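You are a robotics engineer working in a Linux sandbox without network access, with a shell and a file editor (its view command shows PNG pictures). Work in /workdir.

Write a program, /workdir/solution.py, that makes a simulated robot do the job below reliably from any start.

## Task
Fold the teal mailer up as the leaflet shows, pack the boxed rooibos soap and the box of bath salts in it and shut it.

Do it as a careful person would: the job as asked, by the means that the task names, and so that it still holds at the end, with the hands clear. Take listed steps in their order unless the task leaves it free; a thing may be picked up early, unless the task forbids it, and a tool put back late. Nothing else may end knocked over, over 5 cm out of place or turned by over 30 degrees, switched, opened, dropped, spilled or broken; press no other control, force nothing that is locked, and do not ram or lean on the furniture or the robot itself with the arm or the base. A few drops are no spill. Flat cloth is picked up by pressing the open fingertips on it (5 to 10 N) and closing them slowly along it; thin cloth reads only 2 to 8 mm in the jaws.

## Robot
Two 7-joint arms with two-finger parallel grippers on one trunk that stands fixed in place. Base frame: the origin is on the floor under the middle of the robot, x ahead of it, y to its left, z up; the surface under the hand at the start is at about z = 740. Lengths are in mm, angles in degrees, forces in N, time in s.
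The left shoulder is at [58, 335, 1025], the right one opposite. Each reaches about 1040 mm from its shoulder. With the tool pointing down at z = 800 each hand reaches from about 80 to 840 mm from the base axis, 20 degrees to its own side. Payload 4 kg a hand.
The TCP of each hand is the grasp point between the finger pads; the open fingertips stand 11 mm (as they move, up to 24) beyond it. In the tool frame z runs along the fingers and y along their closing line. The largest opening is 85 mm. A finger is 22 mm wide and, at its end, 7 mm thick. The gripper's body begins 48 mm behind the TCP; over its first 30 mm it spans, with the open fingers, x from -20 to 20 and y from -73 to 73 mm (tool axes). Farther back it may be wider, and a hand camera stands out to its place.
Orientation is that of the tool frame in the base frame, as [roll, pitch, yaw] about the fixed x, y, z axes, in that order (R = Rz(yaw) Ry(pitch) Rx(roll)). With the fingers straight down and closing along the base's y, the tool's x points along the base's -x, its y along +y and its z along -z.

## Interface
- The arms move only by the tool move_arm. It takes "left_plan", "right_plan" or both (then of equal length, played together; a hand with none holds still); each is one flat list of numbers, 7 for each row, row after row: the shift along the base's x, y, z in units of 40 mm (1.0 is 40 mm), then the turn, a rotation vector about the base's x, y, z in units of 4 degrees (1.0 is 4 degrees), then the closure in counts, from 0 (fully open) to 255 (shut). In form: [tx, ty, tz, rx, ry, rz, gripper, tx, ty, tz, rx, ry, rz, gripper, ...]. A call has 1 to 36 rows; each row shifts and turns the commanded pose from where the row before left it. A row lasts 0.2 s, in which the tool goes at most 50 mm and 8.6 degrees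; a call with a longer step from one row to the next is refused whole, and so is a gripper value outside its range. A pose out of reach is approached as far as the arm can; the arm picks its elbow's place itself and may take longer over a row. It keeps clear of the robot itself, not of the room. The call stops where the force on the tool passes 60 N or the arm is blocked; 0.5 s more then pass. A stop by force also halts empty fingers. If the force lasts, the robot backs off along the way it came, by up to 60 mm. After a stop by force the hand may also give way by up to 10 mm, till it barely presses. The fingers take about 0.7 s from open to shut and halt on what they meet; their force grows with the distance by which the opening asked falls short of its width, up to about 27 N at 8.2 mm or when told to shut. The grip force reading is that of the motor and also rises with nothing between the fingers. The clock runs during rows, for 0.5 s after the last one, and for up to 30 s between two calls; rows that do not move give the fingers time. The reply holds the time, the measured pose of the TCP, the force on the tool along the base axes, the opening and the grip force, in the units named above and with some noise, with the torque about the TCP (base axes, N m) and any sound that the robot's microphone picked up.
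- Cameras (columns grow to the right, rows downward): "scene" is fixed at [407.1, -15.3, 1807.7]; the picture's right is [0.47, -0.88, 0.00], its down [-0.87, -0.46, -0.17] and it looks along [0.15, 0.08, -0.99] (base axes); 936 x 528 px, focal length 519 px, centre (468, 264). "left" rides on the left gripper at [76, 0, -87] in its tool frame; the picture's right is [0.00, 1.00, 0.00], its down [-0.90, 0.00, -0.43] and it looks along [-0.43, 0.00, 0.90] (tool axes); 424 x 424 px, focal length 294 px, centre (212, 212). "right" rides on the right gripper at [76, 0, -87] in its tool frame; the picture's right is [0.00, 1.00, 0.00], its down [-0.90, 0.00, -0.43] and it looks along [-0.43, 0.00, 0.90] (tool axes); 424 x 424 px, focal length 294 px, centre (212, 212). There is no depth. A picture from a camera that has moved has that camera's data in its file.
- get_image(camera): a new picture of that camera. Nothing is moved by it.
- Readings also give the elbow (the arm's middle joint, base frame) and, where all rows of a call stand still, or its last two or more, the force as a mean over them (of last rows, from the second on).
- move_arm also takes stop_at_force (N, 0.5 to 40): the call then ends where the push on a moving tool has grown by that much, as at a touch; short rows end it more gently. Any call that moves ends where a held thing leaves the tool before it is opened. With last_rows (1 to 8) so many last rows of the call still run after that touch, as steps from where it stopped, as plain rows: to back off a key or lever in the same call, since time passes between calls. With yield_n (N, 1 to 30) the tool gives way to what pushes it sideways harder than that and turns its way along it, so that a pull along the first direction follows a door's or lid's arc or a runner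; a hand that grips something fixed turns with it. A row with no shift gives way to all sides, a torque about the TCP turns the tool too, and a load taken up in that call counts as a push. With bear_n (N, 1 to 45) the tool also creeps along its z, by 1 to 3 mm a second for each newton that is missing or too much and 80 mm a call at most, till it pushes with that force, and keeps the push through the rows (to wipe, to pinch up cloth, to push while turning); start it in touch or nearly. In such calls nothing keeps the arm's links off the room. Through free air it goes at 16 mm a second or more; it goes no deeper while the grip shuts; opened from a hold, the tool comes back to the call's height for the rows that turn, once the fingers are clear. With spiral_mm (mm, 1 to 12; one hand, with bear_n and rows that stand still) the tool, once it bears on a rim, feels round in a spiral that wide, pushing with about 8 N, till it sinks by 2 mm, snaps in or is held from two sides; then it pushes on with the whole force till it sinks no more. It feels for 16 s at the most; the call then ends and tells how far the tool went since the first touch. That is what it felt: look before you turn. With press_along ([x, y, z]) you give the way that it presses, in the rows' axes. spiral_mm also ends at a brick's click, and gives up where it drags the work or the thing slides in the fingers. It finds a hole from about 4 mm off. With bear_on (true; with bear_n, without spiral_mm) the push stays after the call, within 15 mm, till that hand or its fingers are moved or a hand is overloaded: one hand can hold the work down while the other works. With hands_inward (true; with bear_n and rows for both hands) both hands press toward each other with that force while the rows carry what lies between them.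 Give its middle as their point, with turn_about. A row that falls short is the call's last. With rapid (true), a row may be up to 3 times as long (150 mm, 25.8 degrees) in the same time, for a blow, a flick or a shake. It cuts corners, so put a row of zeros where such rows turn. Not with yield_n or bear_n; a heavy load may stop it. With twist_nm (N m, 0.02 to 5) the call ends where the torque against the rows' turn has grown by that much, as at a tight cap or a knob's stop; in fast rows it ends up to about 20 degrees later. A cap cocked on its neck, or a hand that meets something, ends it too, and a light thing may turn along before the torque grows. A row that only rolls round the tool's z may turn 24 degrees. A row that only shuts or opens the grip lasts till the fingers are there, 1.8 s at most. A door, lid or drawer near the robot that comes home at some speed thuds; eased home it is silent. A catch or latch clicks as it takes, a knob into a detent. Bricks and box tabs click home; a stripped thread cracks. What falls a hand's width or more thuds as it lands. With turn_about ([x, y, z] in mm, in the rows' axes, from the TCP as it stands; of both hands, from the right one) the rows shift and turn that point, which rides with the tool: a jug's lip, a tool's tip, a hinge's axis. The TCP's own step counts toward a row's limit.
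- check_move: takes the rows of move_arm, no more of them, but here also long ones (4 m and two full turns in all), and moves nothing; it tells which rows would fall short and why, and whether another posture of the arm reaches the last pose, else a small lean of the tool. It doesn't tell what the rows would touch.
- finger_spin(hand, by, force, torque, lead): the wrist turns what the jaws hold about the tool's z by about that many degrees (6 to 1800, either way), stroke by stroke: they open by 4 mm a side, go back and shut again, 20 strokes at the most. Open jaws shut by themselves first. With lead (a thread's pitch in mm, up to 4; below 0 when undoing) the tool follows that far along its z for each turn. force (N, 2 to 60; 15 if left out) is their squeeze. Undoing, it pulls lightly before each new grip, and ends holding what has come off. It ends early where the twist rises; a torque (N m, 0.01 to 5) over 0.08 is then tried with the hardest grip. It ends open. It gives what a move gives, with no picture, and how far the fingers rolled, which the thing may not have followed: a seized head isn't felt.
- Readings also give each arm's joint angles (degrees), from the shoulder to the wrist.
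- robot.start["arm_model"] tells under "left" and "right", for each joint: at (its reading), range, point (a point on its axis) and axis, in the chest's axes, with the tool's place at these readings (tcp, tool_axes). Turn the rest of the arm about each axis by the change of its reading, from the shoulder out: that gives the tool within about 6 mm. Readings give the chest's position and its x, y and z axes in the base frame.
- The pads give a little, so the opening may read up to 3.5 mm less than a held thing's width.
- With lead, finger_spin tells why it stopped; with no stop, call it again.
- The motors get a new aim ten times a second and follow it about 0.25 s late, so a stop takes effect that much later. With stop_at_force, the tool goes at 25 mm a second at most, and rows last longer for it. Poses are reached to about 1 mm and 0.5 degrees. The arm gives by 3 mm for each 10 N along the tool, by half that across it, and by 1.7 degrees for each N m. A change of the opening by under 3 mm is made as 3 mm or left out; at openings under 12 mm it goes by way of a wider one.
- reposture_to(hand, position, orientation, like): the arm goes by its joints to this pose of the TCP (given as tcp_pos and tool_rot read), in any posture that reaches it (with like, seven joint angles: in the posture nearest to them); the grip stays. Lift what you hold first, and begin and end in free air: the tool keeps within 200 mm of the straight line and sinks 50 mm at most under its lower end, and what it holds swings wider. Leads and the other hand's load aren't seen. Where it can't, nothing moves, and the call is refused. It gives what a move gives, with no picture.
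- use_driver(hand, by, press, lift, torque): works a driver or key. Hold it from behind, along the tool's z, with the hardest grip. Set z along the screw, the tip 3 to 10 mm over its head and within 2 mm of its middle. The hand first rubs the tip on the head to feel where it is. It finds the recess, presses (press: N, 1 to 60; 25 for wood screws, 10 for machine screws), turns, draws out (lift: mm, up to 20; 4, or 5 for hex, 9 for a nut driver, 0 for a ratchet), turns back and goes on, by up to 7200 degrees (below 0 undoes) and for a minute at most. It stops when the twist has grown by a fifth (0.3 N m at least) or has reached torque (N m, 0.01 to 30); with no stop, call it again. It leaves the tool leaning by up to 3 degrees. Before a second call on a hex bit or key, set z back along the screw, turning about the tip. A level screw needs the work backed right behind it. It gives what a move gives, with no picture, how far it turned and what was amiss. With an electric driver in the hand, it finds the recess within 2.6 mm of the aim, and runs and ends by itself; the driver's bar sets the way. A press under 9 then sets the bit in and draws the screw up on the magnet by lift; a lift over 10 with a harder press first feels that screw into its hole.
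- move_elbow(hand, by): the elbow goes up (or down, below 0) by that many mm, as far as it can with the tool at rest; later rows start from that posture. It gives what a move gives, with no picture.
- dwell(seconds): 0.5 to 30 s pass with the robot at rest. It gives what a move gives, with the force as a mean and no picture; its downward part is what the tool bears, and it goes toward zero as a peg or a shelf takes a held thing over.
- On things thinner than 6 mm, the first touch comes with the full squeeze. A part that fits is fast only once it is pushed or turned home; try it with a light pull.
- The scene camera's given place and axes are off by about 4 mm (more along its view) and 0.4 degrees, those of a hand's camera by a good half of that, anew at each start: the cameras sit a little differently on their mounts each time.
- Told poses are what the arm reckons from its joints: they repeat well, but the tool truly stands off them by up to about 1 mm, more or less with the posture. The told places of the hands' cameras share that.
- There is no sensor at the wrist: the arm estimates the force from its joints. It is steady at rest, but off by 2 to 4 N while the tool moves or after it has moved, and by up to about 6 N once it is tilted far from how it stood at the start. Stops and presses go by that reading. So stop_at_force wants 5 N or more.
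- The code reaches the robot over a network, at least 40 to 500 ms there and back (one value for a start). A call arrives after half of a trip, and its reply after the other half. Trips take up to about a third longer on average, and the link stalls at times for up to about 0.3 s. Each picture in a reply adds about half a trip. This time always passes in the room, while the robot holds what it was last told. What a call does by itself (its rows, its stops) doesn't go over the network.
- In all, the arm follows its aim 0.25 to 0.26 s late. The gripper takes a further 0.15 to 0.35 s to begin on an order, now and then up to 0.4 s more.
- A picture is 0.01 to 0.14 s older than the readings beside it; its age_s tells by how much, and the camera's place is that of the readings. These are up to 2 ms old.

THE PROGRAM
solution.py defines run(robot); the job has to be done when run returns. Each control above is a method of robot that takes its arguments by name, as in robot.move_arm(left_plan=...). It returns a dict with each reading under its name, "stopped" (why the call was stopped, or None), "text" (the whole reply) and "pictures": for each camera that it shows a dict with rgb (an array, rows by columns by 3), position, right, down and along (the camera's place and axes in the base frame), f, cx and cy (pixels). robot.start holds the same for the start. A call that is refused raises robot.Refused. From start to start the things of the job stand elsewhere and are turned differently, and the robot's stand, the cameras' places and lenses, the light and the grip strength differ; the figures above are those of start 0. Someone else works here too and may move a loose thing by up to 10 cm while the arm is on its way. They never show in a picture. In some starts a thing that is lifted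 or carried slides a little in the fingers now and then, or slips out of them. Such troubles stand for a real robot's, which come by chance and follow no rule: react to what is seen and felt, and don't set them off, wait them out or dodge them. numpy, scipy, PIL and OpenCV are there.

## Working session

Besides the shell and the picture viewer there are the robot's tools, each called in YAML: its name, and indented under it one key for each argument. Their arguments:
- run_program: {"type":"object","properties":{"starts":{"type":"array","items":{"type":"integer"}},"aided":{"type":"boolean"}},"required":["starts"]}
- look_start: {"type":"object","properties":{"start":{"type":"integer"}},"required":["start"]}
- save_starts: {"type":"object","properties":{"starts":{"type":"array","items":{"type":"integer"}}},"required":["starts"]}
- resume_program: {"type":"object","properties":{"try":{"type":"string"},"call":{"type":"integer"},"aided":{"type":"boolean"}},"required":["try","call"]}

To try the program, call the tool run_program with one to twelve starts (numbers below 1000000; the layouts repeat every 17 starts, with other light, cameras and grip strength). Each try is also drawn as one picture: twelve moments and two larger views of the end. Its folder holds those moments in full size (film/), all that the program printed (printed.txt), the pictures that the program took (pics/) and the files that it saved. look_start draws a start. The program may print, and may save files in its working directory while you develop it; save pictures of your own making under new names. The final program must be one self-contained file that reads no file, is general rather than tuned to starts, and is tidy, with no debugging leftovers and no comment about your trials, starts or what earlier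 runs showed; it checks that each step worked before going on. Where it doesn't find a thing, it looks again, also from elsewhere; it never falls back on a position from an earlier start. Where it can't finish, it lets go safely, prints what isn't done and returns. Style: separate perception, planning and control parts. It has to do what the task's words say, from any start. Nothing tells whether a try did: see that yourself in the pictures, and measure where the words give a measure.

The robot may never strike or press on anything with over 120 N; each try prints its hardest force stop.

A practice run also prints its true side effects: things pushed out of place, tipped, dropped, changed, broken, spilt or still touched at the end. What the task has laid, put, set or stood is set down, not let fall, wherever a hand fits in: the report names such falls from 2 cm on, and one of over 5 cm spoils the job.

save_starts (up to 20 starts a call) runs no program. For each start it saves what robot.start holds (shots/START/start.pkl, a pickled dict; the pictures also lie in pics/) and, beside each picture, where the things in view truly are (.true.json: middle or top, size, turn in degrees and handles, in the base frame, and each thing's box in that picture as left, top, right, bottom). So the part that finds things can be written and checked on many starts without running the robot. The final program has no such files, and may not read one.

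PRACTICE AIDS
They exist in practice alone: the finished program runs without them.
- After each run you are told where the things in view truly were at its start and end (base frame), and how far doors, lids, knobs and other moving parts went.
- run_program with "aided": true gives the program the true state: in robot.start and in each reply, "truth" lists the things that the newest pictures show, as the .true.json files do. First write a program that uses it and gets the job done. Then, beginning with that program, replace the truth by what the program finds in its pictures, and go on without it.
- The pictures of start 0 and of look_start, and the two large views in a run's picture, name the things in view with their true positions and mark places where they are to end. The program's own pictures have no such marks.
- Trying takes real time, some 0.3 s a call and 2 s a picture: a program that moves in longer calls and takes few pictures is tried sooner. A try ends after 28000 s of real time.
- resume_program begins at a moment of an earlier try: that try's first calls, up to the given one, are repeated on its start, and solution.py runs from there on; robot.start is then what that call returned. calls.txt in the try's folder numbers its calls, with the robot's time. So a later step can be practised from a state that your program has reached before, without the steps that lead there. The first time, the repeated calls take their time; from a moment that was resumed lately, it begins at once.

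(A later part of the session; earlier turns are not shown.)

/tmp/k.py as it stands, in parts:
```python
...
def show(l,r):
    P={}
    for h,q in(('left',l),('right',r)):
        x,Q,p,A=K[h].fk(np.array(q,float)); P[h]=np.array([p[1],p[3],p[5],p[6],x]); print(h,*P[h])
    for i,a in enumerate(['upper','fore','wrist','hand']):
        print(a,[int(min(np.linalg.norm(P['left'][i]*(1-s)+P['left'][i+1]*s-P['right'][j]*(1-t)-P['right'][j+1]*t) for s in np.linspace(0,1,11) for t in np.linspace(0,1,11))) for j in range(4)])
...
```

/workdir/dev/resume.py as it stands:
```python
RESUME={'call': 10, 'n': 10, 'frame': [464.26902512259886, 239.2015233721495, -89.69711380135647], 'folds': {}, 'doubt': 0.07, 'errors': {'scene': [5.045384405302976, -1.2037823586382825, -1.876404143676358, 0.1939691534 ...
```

resume_program:
  try: "058_start4"
  call: 10
  aided: true

```text
start 4: the program ran to its end; ended at 97 s after 25 calls; force stops 0; side effects: gift mailer is still touched; picture: runs/059_start4/film.png
truly, at the start (base frame, mm): teal mailer middle [530.0, 194.0, 741.0], turned -100.0 degrees; boxed rooibos soap middle [513.0, -184.0, 757.0], turned 35.0 degrees; teal mailer inside top [533.0, 193.0, 743.0], turned -100.0 degrees; box of bath salts middle [461.0, -108.0, 757.0], turned 35.0 degrees; toiletries board middle [487.0, -146.0, 744.0], turned 35.0 degrees; teal mailer right inner wall middle [495.0, -2.0, 741.0], turned to 0.0 degrees (shut 90.0, open 0.0); teal mailer right wall top middle [501.0, 32.0, 741.0], turned to 0.0 degrees (shut 90.0, open 0.0); teal mailer front wall middle [441.0, 210.0, 741.0], turned to 0.0 degrees (shut 90.0, open 0.0); teal mailer left front ear middle [463.0, 329.0, 741.0], turned to -0.0 degrees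 (shut 90.0, open 0.0); teal mailer left outer wall middle [552.0, 322.0, 741.0], turned to -0.0 degrees (shut 90.0, open 0.0); teal mailer right outer wall middle [507.0, 66.0, 741.0], turned to -0.0 degrees (shut 90.0, open 0.0); teal mailer right back ear middle [596.0, 59.0, 741.0], turned to 0.0 degrees (shut 90.0, open 0.0); teal mailer back wall middle [619.0, 178.0, 741.0], turned to -0.0 degrees (shut 90.0, open 0.0); teal mailer left wall top middle [558.0, 356.0, 741.0], turned to 0.0 degrees (shut 90.0, open 0.0); teal mailer right front ear middle [420.0, 91.0, 741.0], turned to -0.0 degrees (shut 90.0, open 0.0); teal mailer left back ear middle [639.0, 298.0, 741.0], turned to 0.0 degrees (shut 90.0, open 0.0)
truly, at the end (base frame, mm): teal mailer middle [464.0, 239.0, 741.0], turned -89.0 degrees; boxed rooibos soap middle [513.0, -184.0, 757.0], turned 35.0 degrees; teal mailer inside top [468.0, 239.0, 743.0], turned -89.0 degrees; box of bath salts middle [461.0, -108.0, 757.0], turned 35.0 degrees; teal mailer front wall middle [398.0, 238.0, 772.0], turned to 78.5 degrees (shut 90.0, open 0.0); teal mailer back wall middle [531.0, 240.0, 772.0], turned to 73.9 degrees (shut 90.0, open 0.0); teal mailer left back ear middle [530.0, 361.0, 770.0], turned to -1.2 degrees (shut 90.0, open 0.0); teal mailer left lid wing middle [556.0, 350.0, 858.0], turned to 1.4 degrees (shut 90.0, open 0.0); teal mailer right front ear middle [400.0, 117.0, 771.0], turned to -0.7 degrees (shut 90.0, open 0.0); teal mailer right outer wall middle [465.0, 109.0, 741.0], turned to 0.0 degrees (shut 90.0, open 0.0); teal mailer left front ear middle [397.0, 359.0, 771.0], turned to -0.7 degrees (shut 90.0, open 0.0); teal mailer left inner wall middle [461.0, 438.0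, 742.0], turned to 0.0 degrees (shut 90.0, open 0.0); teal mailer left outer wall middle [462.0, 369.0, 742.0], turned to 0.0 degrees (shut 90.0, open 0.0); teal mailer left wall top middle [462.0, 404.0, 742.0], turned to 0.0 degrees (shut 90.0, open 0.0); teal mailer right back ear middle [533.0, 119.0, 770.0], turned to -1.2 degrees (shut 90.0, open 0.0); teal mailer lid middle [557.0, 240.0, 857.0], turned to -1.4 degrees (shut 90.0, open 0.0)
truly, parts that move: teal mailer right inner wall turns from 90 (shut) to 0 (open) degrees: 0 at the start, 0 to 0 on the way, 0 at the end; teal mailer right wall top turns from 90 (shut) to 0 (open) degrees: 0 at the start, 0 to 0 on the way, 0 at the end; teal mailer front wall turns from 90 (shut) to 0 (open) degrees: 0 at the start, 0 to 137.3 on the way, 78.5 at the end; teal mailer left front ear turns from 90 (shut) to 0 (open) degrees: -0 at the start, -4.1 to 0.1 on the way, -0.7 at the end; teal mailer left outer wall turns from 90 (shut) to 0 (open) degrees: -0 at the start, -0 to -0 on the way, 0 at the end; teal mailer right outer wall turns from 90 (shut) to 0 (open) degrees: -0 at the start, -0 to -0 on the way, 0 at the end; teal mailer right back ear turns from 90 (shut) to 0 (open) degrees: 0 at the start, -1.4 to 0.2 on the way, -1.2 at the end; teal mailer back wall turns from 90 (shut) to 0 (open) degrees: -0 at the start, -0 to 135.3 on the way, 73.9 at the end
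The mailer is folded, packed and shut.
```

```bash
cd /workdir && cat > dev/show.sh <<'EOF'
#!/bin/bash
# usage: show.sh run from-pattern lines
awk -v pat="$2" '$0~pat{p=1} p' /workdir/runs/$1/dev.txt | sed -E 's/ t=[0-9.]+//; s/ +/ /g; s/\[ /[/g; s/array//g' | cut -c1-${W:-150} | head -${3:-40}
EOF
chmod +x dev/show.sh; dev/show.sh 059_start4 step 50
```

```text
step front_wall #10
 #11 l [-59.7 24.3 93.7] e [0.5 -0.7 -0.9] F [-2. -1.5 1.8] w 0.0 [26 50 67 107 -65 84 -24]
 #11 r [60.3 -145.1 71.8] e [0.3 -0.2 1.8] F [-0.2 0.7 -2.7] w 0.0 [46 51 -34 75 30 62 97]
 #12 l [-59.8 24.5 94.5] e [0.3 -0.4 -0.1] F [-0. -0.5 0. ] w 0.0 [3 36 26 106 -45 61 -41]
 TXT 12 ['left hand out of reach, approached as far as the arm can: row 1']
 #13 l [14.9 23.9 6.8] e [0.8 2.7 16.9] F [-0.5 -2.2 35.5] w 0.0 [7 44 18 111 -58 46 -35]
 #13 r [30.6 -133.4 0.5] e [0.6 -0. 2. ] F [0.5 1.1 -3.3] w 0.0 [49 60 -31 70 32 58 97]
 #14 l [14.9 23.9 6.8] e [0.2 11.8 22.3] F [-0.7 9.2 43.2] w 0.0 [6 44 17 113 -60 44 -32]
 #14 r [30.2 -132.6 0.9] e [-1.9 -21. 0.3] F [3.8 -23.2 -0.2] w 0.0 [48 62 -33 67 31 61 100]
 #15 r [33.2 -102.8 37.9] e [-0.2 0.7 1.9] F [1. -0.5 -3.4] w 0.0 [46 59 -33 65 31 64 102]
 #16 l [14.8 23.6 7.1] e [1.7 3.8 17.1] F [0.7 -0.1 35.1] w 0.0 [7 44 17 111 -58 46 -34]
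 #16 r [30.7 -34.1 36.7] e [-0.2 -2.8 4.1] F [3. -4.2 4.1] w 0.0 [28 58 -40 78 32 39 110]
 #17 l [-119.9 9.2 104.2] e [0. -0.8 0.4] F [-0.3 -1.2 1.1] w 0.0 [0 33 29 106 -39 61 -40]
 #17 r [129.7 -99.5 102.7] e [-0.3 0.6 1.4] F [-0.5 1. -1.3] w 0.0 [27 42 -40 92 28 48 106]
 see #19 fw=78 []
 fold_seen front None 0.0s
 fit_mailer ['s', 'r'] was [-0.4 0.7] 0.1 now [-1.4 -0.5] 0.0 share 0.99 moved [-1. -1.2] -0.1 0.2s
 see #22 fw=78 []
 fit_mailer ['s', 'l', 'r'] was [-0.4 0.7] 0.1 now [0.4 0.5] -0.0 share 0.99 moved [0.8 -0.2] -0.1 0.3s
step raise_lid #22
 #23 l [-130.4 9.4 111.7] e [-0.4 -0.6 -0.2] F [-0.6 -1.8 0.5] w 0.0 [-53 47 -67 104 39 58 128]
 #23 r [79.3 -9.6 97.9] e [-0.7 0.3 1.5] F [0.6 1. -3.3] w 0.0 [38 39 -19 102 48 14 91]
 #24 l [-129.3 9. 111.7] e [0.7 -1.1 -0.2] F [0.9 -0.8 0.6] w 0.0 [-26 29 -18 105 -1 48 166]
 TXT 24 ['left hand out of reach, approached as far as the arm can: row 1']
 #25 l [-29.4 312.8 1.9] e [0.6 -0.1 1.9] F [-0. -3.8 4.4] w 0.0 [2 66 -10 48 12 58 144]
 #25 r [-5.3 -22.1 16.3] e [-0.3 -0.1 1.9] F [1.3 1.7 -2.4] w 0.0 [52 51 -8 91 50 11 81]
 #26 l [-30. 304.7 2.3] e [-0.4 5.3 4.2] F [-0.2 9.4 2.4] w 0.0 [1 64 -10 54 12 53 143]
 #26 r [-4.4 -22.1 6.4] e [-9.2 -0.6 23.5] F [1.7 -2.5 24.2] w 0.0 [56 52 -2 93 51 4 78]
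 #27 l [-29.8 312.5 5.6] e [0.2 -0.4 0.6] F [-1.8 -1.9 1.5] w 0.0 [2 66 -10 48 12 58 144]
 #28 l [-30. 110.5 140.4] e [-0. -1.1 0. ] F [0.1 0.9 0.3] w 0.0 [-1 31 -12 94 11 47 139]
step back_wall #28
 #29 l [-29.3 136.7 3.4] e [0.7 -0.2 1.2] F [1.3 -0. 3. ] w 0.0 [15 64 37 64 -42 81 22]
 #30 l [-29.9 143. 3.8] e [0.1 -1. -0. ] F [-0.3 -0.3 3.1] w 0.0 [14 65 36 62 -42 82 22]
 #30 r [-4.6 -21.9 6.4] e [-9. 0.3 23.3] F [2. -2.7 24.4] w 0.0 [56 52 -2 93 52 4 78]
 #31 l [-29.7 70.7 47.6] e [0.3 1.3 -0.3] F [-0.1 5. -1.2] w 0.0 [17 60 38 69 -38 90 21]
 #32 l [-29.4 31.4 33.4] e [0.5 1.8 5. ] F [1.1 6.1 8.3] w 0.0 [17 61 36 73 -37 90 22]
 #33 l [-184.1 125.4 31.6] e [0.9 0.4 -0.3] F [-2. -1.8 1.6] w 0.0 [-17 66 29 63 -54 92 36]
 see #35 bw=74 fw=78 []
 fold_seen back None 0.0s
 fit_mailer ['s', 'l'] was [0.7 1.1] -0.6 now [1. -0.] 0.2 share 0.99 moved [0.3 -1.1] 0.7 0.2s
The mailer is folded, packed and shut.
```

```bash
cd /workdir && wc -l src/*.py && cat mk.sh && cat src/c_plan.py
```

```text
   88 src/a_geo.py
  355 src/b_see.py
  466 src/c_plan.py
  417 src/d_ctl.py
 1326 total
#!/bin/bash
cd /workdir
if [ "$1" = final ]; then cat src/a_geo.py src/b_see.py src/c_plan.py src/d_ctl.py > solution.py
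else cat src/a_geo.py src/b_see.py src/c_plan.py src/d_ctl.py dev/model.py dev/resume.py dev/log.py "$@" > solution.py; fi
python3 -m py_compile solution.py; date


# ---------------------------------------------------------------- planning

GRIP_OFFSET, GRIP_HEIGHT = 6.0, 6.5


def wait(seconds):
    return 'wait', seconds


def go(paths=(), **more):
    """An order to play a path on either hand or both. A path lists poses, waits and speeds (mm/s)."""
    return 'move', dict(paths, **more)


def elbow_up(hand):
    return 'raise_elbow', dict(hand=hand)


def work_place(board, edge, folding):
    """Where the mailer lies clear of the board and the table's edge, and within easy reach."""
    rim = block_faces(board.origin, board.rot, BOARD)[0]
    if folding:
        x = np.clip(edge + 125, 465, 500)
        return Frame(x, max(190, max(rim[:, 1] + np.where(abs(rim[:, 0] - x + 18) < 42, 274, 250))), -90)
    return Frame(545, max(130, max(rim[:, 1]) + 135), -90)


class Planner:
    """Lays out the hands' paths for the mailer where it lies. A step yields its orders one by one, so that each is
    worked out from the arms' posture at that moment."""

    def __init__(self, arms):
        self.arms = arms
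        self.frame = SQUARE
        self.leans = {}
        self.held = None

    def push(self, hand, pose, force):
        return self.arms.pushing(hand, pose, self.frame.rot.apply(force))

    def shift(self, pose, by):
        return pose[0] + self.frame.rot.apply(by), *pose[1:]

    def above(self, spot, attitude, height):
        return self.frame.touch((*spot, 0), attitude, np.zeros(3), height)

    def press(self, hand, spot, attitude):
        """The path that goes down on the floor of the mailer and holds it to the table."""
        self.held = self.above(spot, attitude, 3)
        return [40, self.held, 60, self.brace(hand, 0, 0)]

    def brace(self, hand, x, y, down=34):
        """The holding hand's aim when it also takes up a push on the mailer."""
        return self.push(hand, self.held, (x, y, -down))

    def felt(self, hand, pose, direction):
        """Correct the mailer's frame by how far from pose it has halted a hand that pushes along direction."""
        beyond = self.frame.rot.apply(direction) @ (self.arms.measured(hand)[0] - pose[0])
        if abs(beyond) < 6:
            self.frame = self.frame.moved(*beyond * vec(*direction)[:2], 0)

    def unpress(self, height):
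        return [60, self.shift(self.held, UP), 220, self.shift(self.held, (height - 3) * UP)]

    def roll_of(self, hand, rot):
        """The hand's roll in the mailer's axes, within the range that its wrist allows."""
        attitude = self.frame.rot.inv() * rot * tool().inv()
        yaw = attitude.as_euler('XYZ', degrees=True)[2] * -SIDE[hand]
        return ((yaw + 40) % 360 - 40) * -SIDE[hand]

    def rolling(self, hand, start, goal):
        """The path that rolls the hand on the spot from pose start to the roll of pose goal."""
        by = self.roll_of(hand, goal[1]) - self.roll_of(hand, start[1])
        return [(start[0], start[1] * turn('z', -by * k / 3), start[2]) for k in (1, 2, 3)] if abs(by) > 40 else []

    def toward(self, hand, goal):
        return [*self.rolling(hand, self.arms.aim[hand], goal), goal]

    def unwind(self):
        """All paths count on the elbows being out and the wrists being wound the same way."""
        like = vec(-20, 32, -52, 86, 25, 76, 146)
        for hand, s in SIDE.items():
            if max(abs(like - self.arms.state[hand + '_joint angles'])) > 70:
                yield 'reposture', dict(hand=hand, pose=Frame(500, -240 * s, -90).pose((0, 0, 250), tool(), 85), like=like)

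    def stand_aside(self, x, y):
        yield go({hand: [Frame(x, -s * y, -90).pose((0, 0, 240), tool(), 85)] for hand, s in SIDE.items()})

    # The flat blank is slid by a fingertip in each of two opposite inside corners.

    def corner(self, frame, hand, gap, height, force=0):
        (s, t), attitude = self.leans[hand]
        x = s * (149.5 + gap + tip_extent(attitude, vec(1, 0, 0)))
        y = t * (60 + gap + tip_extent(attitude, vec(0, 1, 0)))
        pose = frame.touch((x, y, 0), attitude, np.zeros(3), height)
        return self.arms.pushing(hand, pose, frame.rot.apply(force * vec(-s, -t * 0.7, -0.7)))

    def hover(self):
        F = self.frame
        for hand, s in SIDE.items():
            out = vec(s, -s if F.yaw > -90 else s)
            home = F.local(SHOULDER[hand])[:2] - out * (165, 70)
            for lean in range(0, 44, 4):
                x, y = out * np.clip(out * lean * home / np.linalg.norm(home), -18, 4)
                self.leans[hand] = out, tool(side=x, fore=-y, yaw=-90 * s)
                if stretch(hand, self.corner(F, hand, 8, 110)) < 712:
                    break
        yield go({h: [self.corner(F, h, 8, 110)] for h in HANDS})

    def drag(self, goal):
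        F, corner = self.frame, self.corner
        way = [Frame(*(F.origin + (goal.origin - F.origin) * k)[:2], F.yaw + (goal.yaw - F.yaw) * k) for k in np.linspace(0, 1, 7)]
        yield go({h: [corner(F, h, 8, 15), 40, corner(F, h, 8, -1.5)] for h in HANDS})
        yield go({h: [25, corner(F, h, 0, 0, 3.5), 60] + [corner(f, h, 0, 0, 3.5) for f in way[1:]] for h in HANDS})
        self.frame = goal
        yield go({h: [corner(goal, h, 6, 0), corner(goal, h, 8, 110)] for h in HANDS})

    # A flat panel is pushed at its edge till it rises at its crease; then a finger gets under it and bends it
    # well past its place, since the card springs back.

    def front_wall(self, push):
        x, spot, holder = 30, (14, 25), tool(side=-25, yaw=270)

        def on_wall(a, force=0, lap=12, back=0):
            attitude = tool(side=20 * np.clip((a - 30) / 60, 0, 1) * (lap > 5))
            out, normal = vec(0, -cos(a), sin(a)), vec(0, sin(a), cos(a))
            point = vec(x, -59 - back, 1.5) + (62.5 if a < 90 else 48) * out - 1.5 * normal
            height = min(46, point[2] - lap) if a < 90 else point[2]
            return self.push('right', self.frame.touch(point, attitude, (0, 1, 0), height), -force * out + min(4, a / 3) * normal)

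        yield go(left=self.toward('left', self.above((-60, 25), holder, 90)), right=[self.above((x + 30, -145), tool(), 70)])
        yield elbow_up('left')
        yield go(left=[self.above(spot, holder, 8), *self.press('left', spot, holder)],
                 right=[self.above((x, -140), tool(), 15), 60, self.above((x, -140), tool(), -1.5), wait(0.6), on_wall(0, 0, 1.5, 1)])
        yield go(left=[12, self.brace('left', 0, -push / 2, 42)], right=[wait(0.2), 15, on_wall(0, push, 1.5), wait(0.4)])
        self.felt('right', on_wall(0), (0, 1, 0))
        yield go(right=[15, on_wall(0, push, 1.5), on_wall(3, push, 1.5),
                        30, *[on_wall(a, push - max(0, a - 24) / 3, 1) for a in range(6, 43, 6)], wait(0.6)])
        yield go(left=[40, self.brace('left', 0, -1)],
                 right=[120, on_wall(38, 0, 2, 3), on_wall(30, 0, 2, 8), on_wall(14, 0, 13, 10), wait(0.2), 70,
                        *[on_wall(a, max(0, (60 - a) / 10)) for a in range(15, 136, 10)], 30, on_wall(142)])
        yield go(right=[wait(3.6), 100, on_wall(125), self.above((x, -75), tool(side=20), 80), 220, self.above((130, -100), tool(side=10), 100)],
                 left=[wait(4.4), *self.unpress(20), self.above((-120, 10), tool(side=-20, yaw=270), 100)])

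    def raise_lid(self):
        F, x, spot, holder = self.frame, -30, (-5, -22), tool(side=24, fore=20)
        worker, behind = tool(fore=9, yaw=25), (x, 313)

        def on_tuck(lid, force, lap):
            bend = lid + min(9, lid * 0.4)
            out = vec(0, cos(bend), sin(bend))
            point = vec(x, 122 + 114.6 * cos(lid), 1.5 + 114.6 * sin(lid)) + 56.4 * out
            point -= lap * (out if bend > 99 else vec(0, -sin(9), 1))
            return self.push('left', F.touch(point, worker, (0, -1, 0), max(0, point[2])), (0, -force, min(1, lid / 5) - 1))

        yield go(right=[self.above((80, -10), holder, 90)], left=self.toward('left', self.above((-130, 10), tool(side=-10, yaw=25), 110)))
        yield elbow_up('left')
        yield go(right=[self.above(spot, holder, 30), self.above(spot, holder, 8)],
                 left=[self.above((-110, 200), worker, 60), self.above(behind, worker, 15), 50, self.above(behind, worker, -2)])
        yield go(right=[*self.press('right', spot, holder), wait(0.6), 10, self.brace('right', 0, 4)], left=[wait(0.8), 25, on_tuck(0, 10, 2.5)])
        yield go(left=[12, on_tuck(1, 10, 2.5), 30, on_tuck(3, 9, 2.5), 70, *[on_tuck(a, 9 - a / 7, 2.5) for a in range(9, 40, 6)],
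                       150, on_tuck(20, -8, 2.5), self.above(behind, worker, 35), self.above(behind, worker, 3)])
        yield go(left=[70, *[on_tuck(a, 6 - a / 10, 18) for a in range(8, 49, 8)],
                       130, *[on_tuck(a, 0, min(32, a - 38)) for a in range(58, 100, 10)], wait(1.2)])

    def back_wall(self, push):
        F, x = self.frame, -30

        def on_wall(a, r, force=0, lift=0):
            attitude = tool(side=-12, fore=-15 - 15 * np.clip((a - 50) / 60, 0, 1), yaw=180)
            out, normal = vec(0, cos(a), sin(a)), vec(0, -sin(a), cos(a))
            point = vec(x, 59, 1.5) + r * out - 1.5 * normal
            height = max(-1, point[2] - (1 if force else 7)) + lift
            return self.push('left', F.touch(point, attitude, (0, -1, 0), height), -force * out + min(3, a / 3) * normal)

        rolled = self.arms.aim['left'][0], F.rot * tool(fore=9, yaw=180), 0
        down = [F.touch((x, y, 0), tool(side=-8, fore=fore, yaw=180), (0, -1, 0), z)
                for y, z, fore in ((105, 105, -2), (98, 72, -12), (100, 48, -17), (108, 26, -17), (123, 14, -15))]
        yield go(left=[rolled, 120, *down, 60, on_wall(0, 67, lift=5), 20, on_wall(0, 67, lift=-1)])
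        yield go(left=[30, on_wall(0, 64.5, push, -1), 12, on_wall(3, 64.5, push), 40, *[on_wall(a, 64.5, push) for a in range(7, 43, 7)],
                       100, on_wall(30, 74), on_wall(15, 76), on_wall(3, 74)],
                 right=[10, self.brace('right', 0, push / 2), wait(2), 40, self.brace('right', 0, 3)])
        yield go(left=[70, on_wall(12, 60), on_wall(28, 53), *[on_wall(a, 48) for a in range(45, 91, 15)]])
        yield go(left=[70, *[on_wall(a, 48) for a in range(105, 136, 15)], 30, on_wall(145, 48)])
        yield go(left=[wait(4), 100, on_wall(120, 48), on_wall(95, 48), self.above((x - 10, 125), tool(side=-20, fore=-20, yaw=180), 30),
                       220, self.above((-185, 125), tool(side=-40, fore=-5, yaw=195), 25)])

    def hands_up(self):
        """Leave the back wall's step so that it can be begun anew."""
        yield go(right=self.unpress(90), left=[self.above((-210, 40), tool(side=-15, yaw=195), 120)])

    def ear(self, hand, end):
        F, s = self.frame, SIDE[hand]
        t, wall = (1, 72) if end == 'back' else (-1, 78)
        attitude, along, inward = tool(side=50 * s, yaw=-205 * s), vec(0, t * cos(wall), sin(wall)), vec(0, -t * sin(wall), cos(wall))

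        def on_ear(a, gap=0):
            out, normal = vec(s * cos(a), 0, 0) + inward * sin(a), vec(-s * sin(a), 0, 0) + inward * cos(a)
            return F.touch(vec(95 * s, 59 * t, 1.5) + 38 * out - (1.5 + gap) * normal + (15 + 4 * sin(a)) * along, attitude, normal)

        yield go({hand: [self.above((185 * s, 90 * t), attitude, 15), on_ear(0, 14), 80, *map(on_ear, range(0, 141, 20)), 40, on_ear(152)]})
        yield go({hand: [wait(3.2), 120, *map(on_ear, (125, 100, 75)), 220, self.above((185 * s, 25 * t), attitude, 15)]})

    def swap(self):
        """The left hand takes over the holding; the right one goes out to its own side."""
        spot, attitude = (-30, -4), tool(side=-18, yaw=270)
        p, rot = self.arms.measured('right')
        out, ready = self.frame.pose((190, -10, 100), self.frame.rot.inv() * rot), self.above((190, -10), tool(side=25, yaw=-190), 95)
        yield go(right=[60, (p + UP, rot, 0), 220, (p + 95 * UP, rot, 0), out, *self.rolling('right', out, ready), ready],
                 left=[wait(1), self.above((-185, -10), tool(side=-25, yaw=230), 95), self.above(spot, attitude, 90)])
        yield elbow_up('left')
        yield go(left=[self.above(spot, attitude, 8), *self.press('left', spot, attitude)])

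    # A side is creased at its far end, pinched there and stood up, then rolled over the ears till its tabs click home.

    def crease_side(self, hand, push):
        s, holder = SIDE[hand], OTHER[hand]

        def on_end(a, force=0, r=61.5, lift=0):
            lean = -a / 4
            out, normal = vec(s * cos(a), 0, sin(a)), vec(-s * sin(a), 0, cos(a))
            point = vec(168 * s, -3, 1.5 + min(1.5, a / 15)) + r * out - 1.5 * normal
            tip = point + 11 * vec(s * cos(lean), 0, -sin(lean)) - 2 * vec(s * sin(lean), 0, cos(lean))
            tip[2] = max(tip[2], -0.7) + lift
            return self.push(hand, self.frame.pose(tip, tool(side=s * lean, yaw=-270 * s)), -force * out + min(1.5, a / 3) * normal)

        yield go({hand: [on_end(0, r=70, lift=60), on_end(0, r=70, lift=8), 20, on_end(0, r=70, lift=-1.5)]})
        yield go({hand: [25, on_end(0, push, lift=-1.5), wait(0.4)], holder: [wait(0.2), 15, self.brace(holder, s * push / 2, 0)]})
        self.felt(hand, on_end(0), (-s, 0, 0))
        yield go({hand: [12, on_end(0, push, lift=-1.5), on_end(3, push), 45, *[on_end(a, push) for a in range(9, 59, 7)], wait(0.6)]})
        yield go({hand: [100, on_end(45, r=68), on_end(25, r=90)], holder: [15, self.brace(holder, -2 * s, 0)]})

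    def pinched(self, hand, outer, total, opening=0, pull=0, back=0):
        """The hand on the inner wall, with the outer wall raised by outer and the inner one by total."""
        s = SIDE[hand]
        point = vec(98.2, 1.5) + 70 * vec(cos(outer), sin(outer)) + (40 + back) * vec(cos(total), sin(total))
        pose = self.frame.pose((s * point[0], -28, point[1]), tool(side=s * (90 - total), yaw=-180 * s), opening)
        return self.push(hand, pose, pull * vec(s * cos(outer), 0, sin(outer)))

    def beside_end(self, hand, x, z, lean=30, opening=50):
        s = SIDE[hand]
        return self.frame.pose((s * x, -28, z), tool(side=s * lean, yaw=-180 * s), opening)

    def pinch_side(self, hand):
        yield go({hand: [self.beside_end(hand, 255, 60, 10, 20), self.beside_end(hand, 226, 62), 100, self.beside_end(hand, 214, 23),
                         70, self.beside_end(hand, 196, 24), *[self.pinched(hand, 0, 50, w) for w in (30, 14, 0)], wait(0.6)]})

    def unpinch_side(self, hand):
        yield go({hand: [self.beside_end(hand, 196, 32), wait(0.6), self.beside_end(hand, 226, 45), self.beside_end(hand, 250, 80, 0, 0)]})

    def raise_side(self, hand):
        def pinched(*args, **more):
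            return self.pinched(hand, *args, **more)

        yield go({hand: [70, *[pinched(0, a, pull=7) for a in (55, 70, 85, 100)], wait(1)]})
        yield go({hand: [70, *[pinched(a, 105, pull=2) for a in range(12, 85, 12)], wait(1.6)]})
        yield go({hand: [100, pinched(65, 100), pinched(50, 95), pinched(50, 95, 50), wait(0.4), 220, pinched(45, 85, 50, back=45)]})

    def clamp_ears(self):
        """The left hand leaves the floor and draws the front and back walls upright by their ears."""
        attitude = tool(yaw=270)

        def astride(a, force=0, lift=0):
            y, z = 59 + 51 * cos(a) - 42 * sin(a), 1.5 + 51 * sin(a) + 42 * cos(a)
            return self.push('left', self.frame.pose((-99, 0, z + lift), attitude, 2 * (y - 7)), -force * UP)

        p, rot = self.arms.measured('left')
        yield go(left=[60, (p + UP, rot, 0), 220, self.above((-30, -10), attitude, 90), astride(66, lift=25), 60, astride(66, lift=4), wait(0.4)])
        yield go(left=[20, astride(68, 3), astride(74, 4), wait(0.2), astride(80, 5), wait(0.2), astride(86, 6), wait(0.2), astride(92, 12), wait(0.4)])

    def on_side(self, hand, x, z, lean=0, opening=0, press=0, y=25):
        """The hand astride its side wall, with its outer fingertip's inner edge x from the mailer's middle."""
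        s = SIDE[hand]
        attitude = tool(side=s * lean, fore=40, yaw=-180 * s)
        across = attitude.apply((0, 1, 0))
        tip = vec(s * x, y, z) - across * np.sign(across[0]) * s * opening / 2
        return self.push(hand, self.frame.pose(tip, attitude, opening), -press * UP)

    def along_side(self, hand, *items):
        return go({hand: [self.on_side(hand, *item) if isinstance(item, list) else item for item in items]})

    def roll_side(self, hand):
        yield self.along_side(hand, [235, 105, 25, 85], [240, 48, 45, 85], 90, [165, 50, 45, 85], [135, 49, 45, 80])
        yield self.along_side(hand, 70, [115, 50, 45, 68], [101, 52, 40, 55], [100, 53, 25, 47])
        yield self.along_side(hand, 40, [100, 53, 12, 42], [100, 50, 0, 38], [100, 43, 0, 32], [100, 40, 0, 25], [100, 38, 0, 18],
                              [101, 28, 0, 16], [98, 28, 0, 6], wait(0.8))
        if hand == 'right':
            yield go(left=[60, self.shift(self.arms.aim['left'], 25 * UP)])

    def press_side(self, hand):
        yield self.along_side(hand, 25, [98, 16, 0, 6, 44], wait(0.6))

    def ease_side(self, hand):
        """Free a wall top that has caught on the front or back wall, and squeeze the side anew."""
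        yield self.along_side(hand, 60, [98, 18, 0, 6, 10], [101, 18, 0, 30, 10], wait(0.6), 25, [101, 16, 0, 30, 44], wait(0.6),
                              60, [101, 22, 0, 30], [98, 22, 0, 6], wait(0.8))

    def leave_side(self, hand):
        yield self.along_side(hand, 80, [98, 19, 0, 6], [102, 21, 0, 14], [107, 30, 0, 25])

    def slide(self, goal):
        """The left hand leaves the ears, and the right one slides the mailer to goal by its finished wall."""
        F, up = self.frame, tool(yaw=270)
        yield go(right=[self.on_side('right', 107, 32, 0, 25), self.on_side('right', 95, 32), wait(0.8)],
                 left=[F.pose((-99, -5, 80), up, 16), F.pose((-140, -20, 100), up)])
        self.frame = goal
        yield go(right=[80, self.on_side('right', 95, 32), wait(0.2), self.on_side('right', 107, 32, 0, 25), wait(0.4),
                        150, self.on_side('right', 107, 95, 0, 25, y=-20)], left=[goal.pose((-280, -3, 130), up, 85)])

    def at_front(self, z, opening):
        return self.frame.pose((14, -59, z), tool(side=18, yaw=-270), opening)

    def pinch_front(self):
        """Pinching the front wall draws the light mailer to the middle of the fingers, and straight."""
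        yield go(right=self.toward('right', self.frame.pose((100, -45, 100), tool(side=10, yaw=-200), 44)))
        yield elbow_up('right')
        yield go(right=[self.at_front(100, 44), wait(0.4), 120, *[self.at_front(32, opening) for opening in (44, 30, 16, 0)], wait(0.8)])

    def leave_front(self):
        yield go(right=[self.at_front(32, 24), wait(0.8), 120, self.at_front(95, 24)])

    def hold_right(self):
        spot, attitude = (30, -12), tool(side=18, yaw=-270)
        yield go(right=[self.above(spot, attitude, 90)])
        yield elbow_up('right')
        yield go(right=[self.above(spot, attitude, 8), *self.press('right', spot, attitude)])

    def clear_hands(self):
        F = self.frame
        yield go(left=[self.on_side('left', 107, 90, 0, 25, y=-15), F.pose((-280, -20, 220), tool(side=-25, fore=20, yaw=180))],
                 right=[*self.unpress(95), F.pose((200, -20, 130), tool(side=10, yaw=-200))])
        yield 'reposture', dict(hand='left', pose=F.pose((-300, 20, 200), tool(side=-50, yaw=270)), like=(-45, 65, -55, 70, -20, 80, -70))

    # The cartons are taken across their width and laid side by side, across the mailer.

    def look_down(self, spot):
        yield go(right=self.toward('right', Frame(*spot[:2], -90).pose((0, 0, 200), tool(), 85)))

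    def at_carton(self, carton, height, opening):
        """The right hand over a carton, rolled so that its camera keeps off the mailer's lid."""
        def cost(roll):
            camera = self.frame.local(carton.origin + (SQUARE.rot * tool(yaw=roll)).apply((90, 0, 0)))
            return abs(roll) + 300 * (camera[0] < 165 and -10 < camera[1] < 140)

        attitude = tool(yaw=min(np.arange(carton.yaw % 180 - 360, 20, 180), key=lambda roll: cost(roll) + 999 * (roll < -290)))
        spot = carton.origin + (SQUARE.rot * attitude).apply((GRIP_OFFSET, 0, 0))
        return Frame(*spot[:2], -90).pose((0, 0, height), attitude, opening)

    def over_carton(self, carton):
        yield go(right=self.toward('right', self.at_carton(carton, 115, 85)))

    def feel_down(self, carton, width):
        """Go down beside the carton till the fingertips meet what it lies on."""
        yield go(right=[self.at_carton(carton, 50, width + 22), 100, self.at_carton(carton, 33, width + 22)])
        yield go(right=[15, self.at_carton(carton, -4, width + 22)], stop_at_force=7)

    def grasp(self, carton, foot, width):
        yield go(right=[60, self.at_carton(carton, foot + GRIP_HEIGHT, width + 22), self.at_carton(carton, foot + GRIP_HEIGHT, width - 4), wait(0.6)])

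    def release(self, carton, height, width):
        """Open the fingers where they are and lift them off a carton that they have not taken."""
        opened_at = self.at_carton(carton, height, width + 22)
        yield go(right=[opened_at, wait(0.6), self.at_carton(carton, 60, width + 22)])

    def lift_empty(self):
        p, rot, _ = self.arms.aim['right']
        yield go(right=[(vec(*p[:2], TABLE + 150), rot, self.arms.aim['right'][2])])

    def bring(self):
        """Carry the carton, low, to the mailer's side."""
        p, rot, grip = self.arms.aim['right']
        lifted, beside = (vec(*p[:2], TABLE + 46 + tip_reach(grip)), rot, grip), self.frame.pose((205, -30, 46), tool(), grip)
        half = (lifted[0] + beside[0]) / 2, rot * turn('z', self.roll_of('right', rot) / 2), grip
        yield go(right=[100, lifted, 180, half, beside], carrying=True)

    def inside(self, x, y, z, opening):
        return self.frame.pose((x, y - GRIP_OFFSET, z), tool(side=-4 * np.sign(x)), opening)

    def over_mailer(self, x, y):
        grip = self.arms.aim['right'][2]
        yield go(right=[180, self.frame.pose((190, -25, 90), tool(), grip), self.inside(x, y - 11, 90, grip), self.inside(x, y, 84, grip)], carrying=True)

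    def lower(self, x, y):
        grip = self.arms.aim['right'][2]
        yield go(right=[self.inside(x, y, 84, grip), 15, self.inside(x, y, 4, grip)], stop_at_force=6, carrying=True)

    def back_out(self, x, y, opening):
        z = self.frame.local(self.arms.tip('right'))[2] + 1.5
        yield go(right=[self.inside(x, y, z, opening), wait(0.6), 100, self.inside(x, y, z + 20, opening), 220, self.inside(x, y, 100, opening)])

    def leave_mailer(self):
        yield go(right=[self.frame.pose((200, -25, 110), tool(), 85)])

    # One hand holds the upright lid by its tuck flap while the other folds a wing; then the lid is drawn shut.

    def on_lid(self, lid, u, x=0, front=0):
        return vec(x, 60, 64.5) + u * vec(0, cos(lid), sin(lid)) + front * vec(0, -sin(lid), cos(lid))

    def at_tuck(self, hand, bend, opening=0, x=47, press=0):
        s = SIDE[hand]
        tip = self.on_lid(86, 114.6 + 26 * cos(bend), s * x, 26 * sin(bend))
        return self.push(hand, self.frame.pose(tip, tool(side=85 * s, fore=bend - 4, yaw=-270 * s), opening), -press * UP)

    def at_wing(self, hand, a, out=0):
        s = SIDE[hand]
        x, front = 87.3 + 38 * cos(a) + 1.5 * sin(a) + out, 38 * sin(a) - 1.5 * cos(a) - 6.5 * (a < 90)
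        opening = max(20, front + np.interp(a, (100, 150), (22, 1.5))) if a < 150 else front + 1.5
        return self.frame.pose(self.on_lid(86, 72, s * x, front - opening / 2), tool(side=80 * s, fore=-4, yaw=-270 * s), opening)

    def turn_to_tuck(self):
        out = self.frame.pose((190, -40, 150), tool(side=25, yaw=-270), 60)
        yield go(right=[out, self.at_tuck('right', 0, 60, 160)], left=[self.at_wing('left', -35, 70)])

    def pinch_tuck(self, hand, bend, opening):
        yield go({hand: [self.at_tuck(hand, bend, opening, 160), 120, *[self.at_tuck(hand, bend, w) for w in (opening, opening / 2, 0)], wait(0.6)]})

    def unpinch_tuck(self, hand, bend, x):
        return [self.at_tuck(hand, bend), self.at_tuck(hand, bend, 25), wait(0.4), self.at_tuck(hand, bend, 25, x)]

    def leave_tuck(self, hand, bend):
        yield go({hand: self.unpinch_tuck(hand, bend, 160)})

    def bend_tuck(self):
        yield go(right=[*[self.at_tuck('right', b, press=8) for b in range(0, 97, 8)], wait(0.6)])
        yield go(right=[self.at_tuck('right', b, press=8) for b in range(90, 49, -8)])

    def pass_tuck(self):
        yield go(left=[self.at_tuck('left', 50, press=8)], right=self.unpinch_tuck('right', 50, 180))

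    def wing(self, hand):
        def at(*angles):
            return [self.at_wing(hand, a) for a in angles]

        yield go({hand: [self.at_wing(hand, -35, 70), self.at_wing(hand, -35, 8), 70, *at(*range(0, 91, 15))]})
        yield go({hand: [60, *at(105, 120, 130, 140, 150, 160), wait(1.2)]})
        yield go({hand: [wait(2.4), 80, *at(145, 130, 115, 100, 85), 220, self.at_wing(hand, 85, 85)]})

    def behind(self, y, out=0):
        return self.frame.touch((55 + out, y, 45 + out / 2), tool(side=50, fore=-18, yaw=-180), (0, -1, 0))

    def on_top(self, lid, fore, lift=0):
        return self.frame.pose(self.on_lid(lid, 92, 40, -1.5 - lift) - 35 * vec(0, cos(fore), sin(fore)), tool(fore=fore, yaw=90), 70)

    def shut_lid(self):
        F = self.frame

        def on_corner(lid, bend, r=30, slack=0):
            upper = self.on_lid(lid, 86, 40, -1.5)
            lower = self.on_lid(lid, 114.6 + r * cos(bend) + 1.5 * sin(bend), 40, r * sin(bend) - 1.5 * cos(bend))
            fore = max(np.degrees(np.arctan2(upper[2] - lower[2], upper[1] - lower[1])), -3)
            across = vec(0, cos(fore), sin(fore))
            lower = lower + 6.5 * across * (lid + bend < 175)
            opening = (upper - lower) @ across + slack
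            return F.pose(lower + across * opening / 2, tool(fore=fore, yaw=90), opening)

        first, up = on_corner(86, 50, 46, 15), F.pose((-130, 20, 260), tool(side=-45, yaw=270), 25)
        yield go(right=[self.behind(85, 130), self.behind(78), 40, self.behind(59.5)], left=[wait(2), *self.unpinch_tuck('left', 50, 130)])
        yield go(left=[up, *self.rolling('left', up, first), self.shift(first, 45 * UP), 100, self.shift(first, 10 * UP)])
        yield go(left=[50, *[on_corner(*p) for p in ((88, 51, 46, 12), (98, 54, 46, 8), (110, 58, 46, 4), (120, 64, 46, 2), (126, 72, 45),
                                                     (131, 82, 44), (135, 94, 41), (139, 106, 37), (142, 115, 34), (146, 120, 31))], wait(0.6)])
        yield go(left=[50, on_corner(153, 120), on_corner(162, 116, 28)])
        yield go(left=[60, self.on_top(162, 30), self.on_top(170, 20), 30, self.on_top(181.5, 12), wait(1)])
        yield go(left=[60, self.on_top(180, 12, 10), 220, self.on_top(180, 12, 110), F.pose((-230, -40, 150), tool(side=-10, yaw=90), 70)],
                 right=[wait(1), self.behind(80), self.behind(85, 130)])
```

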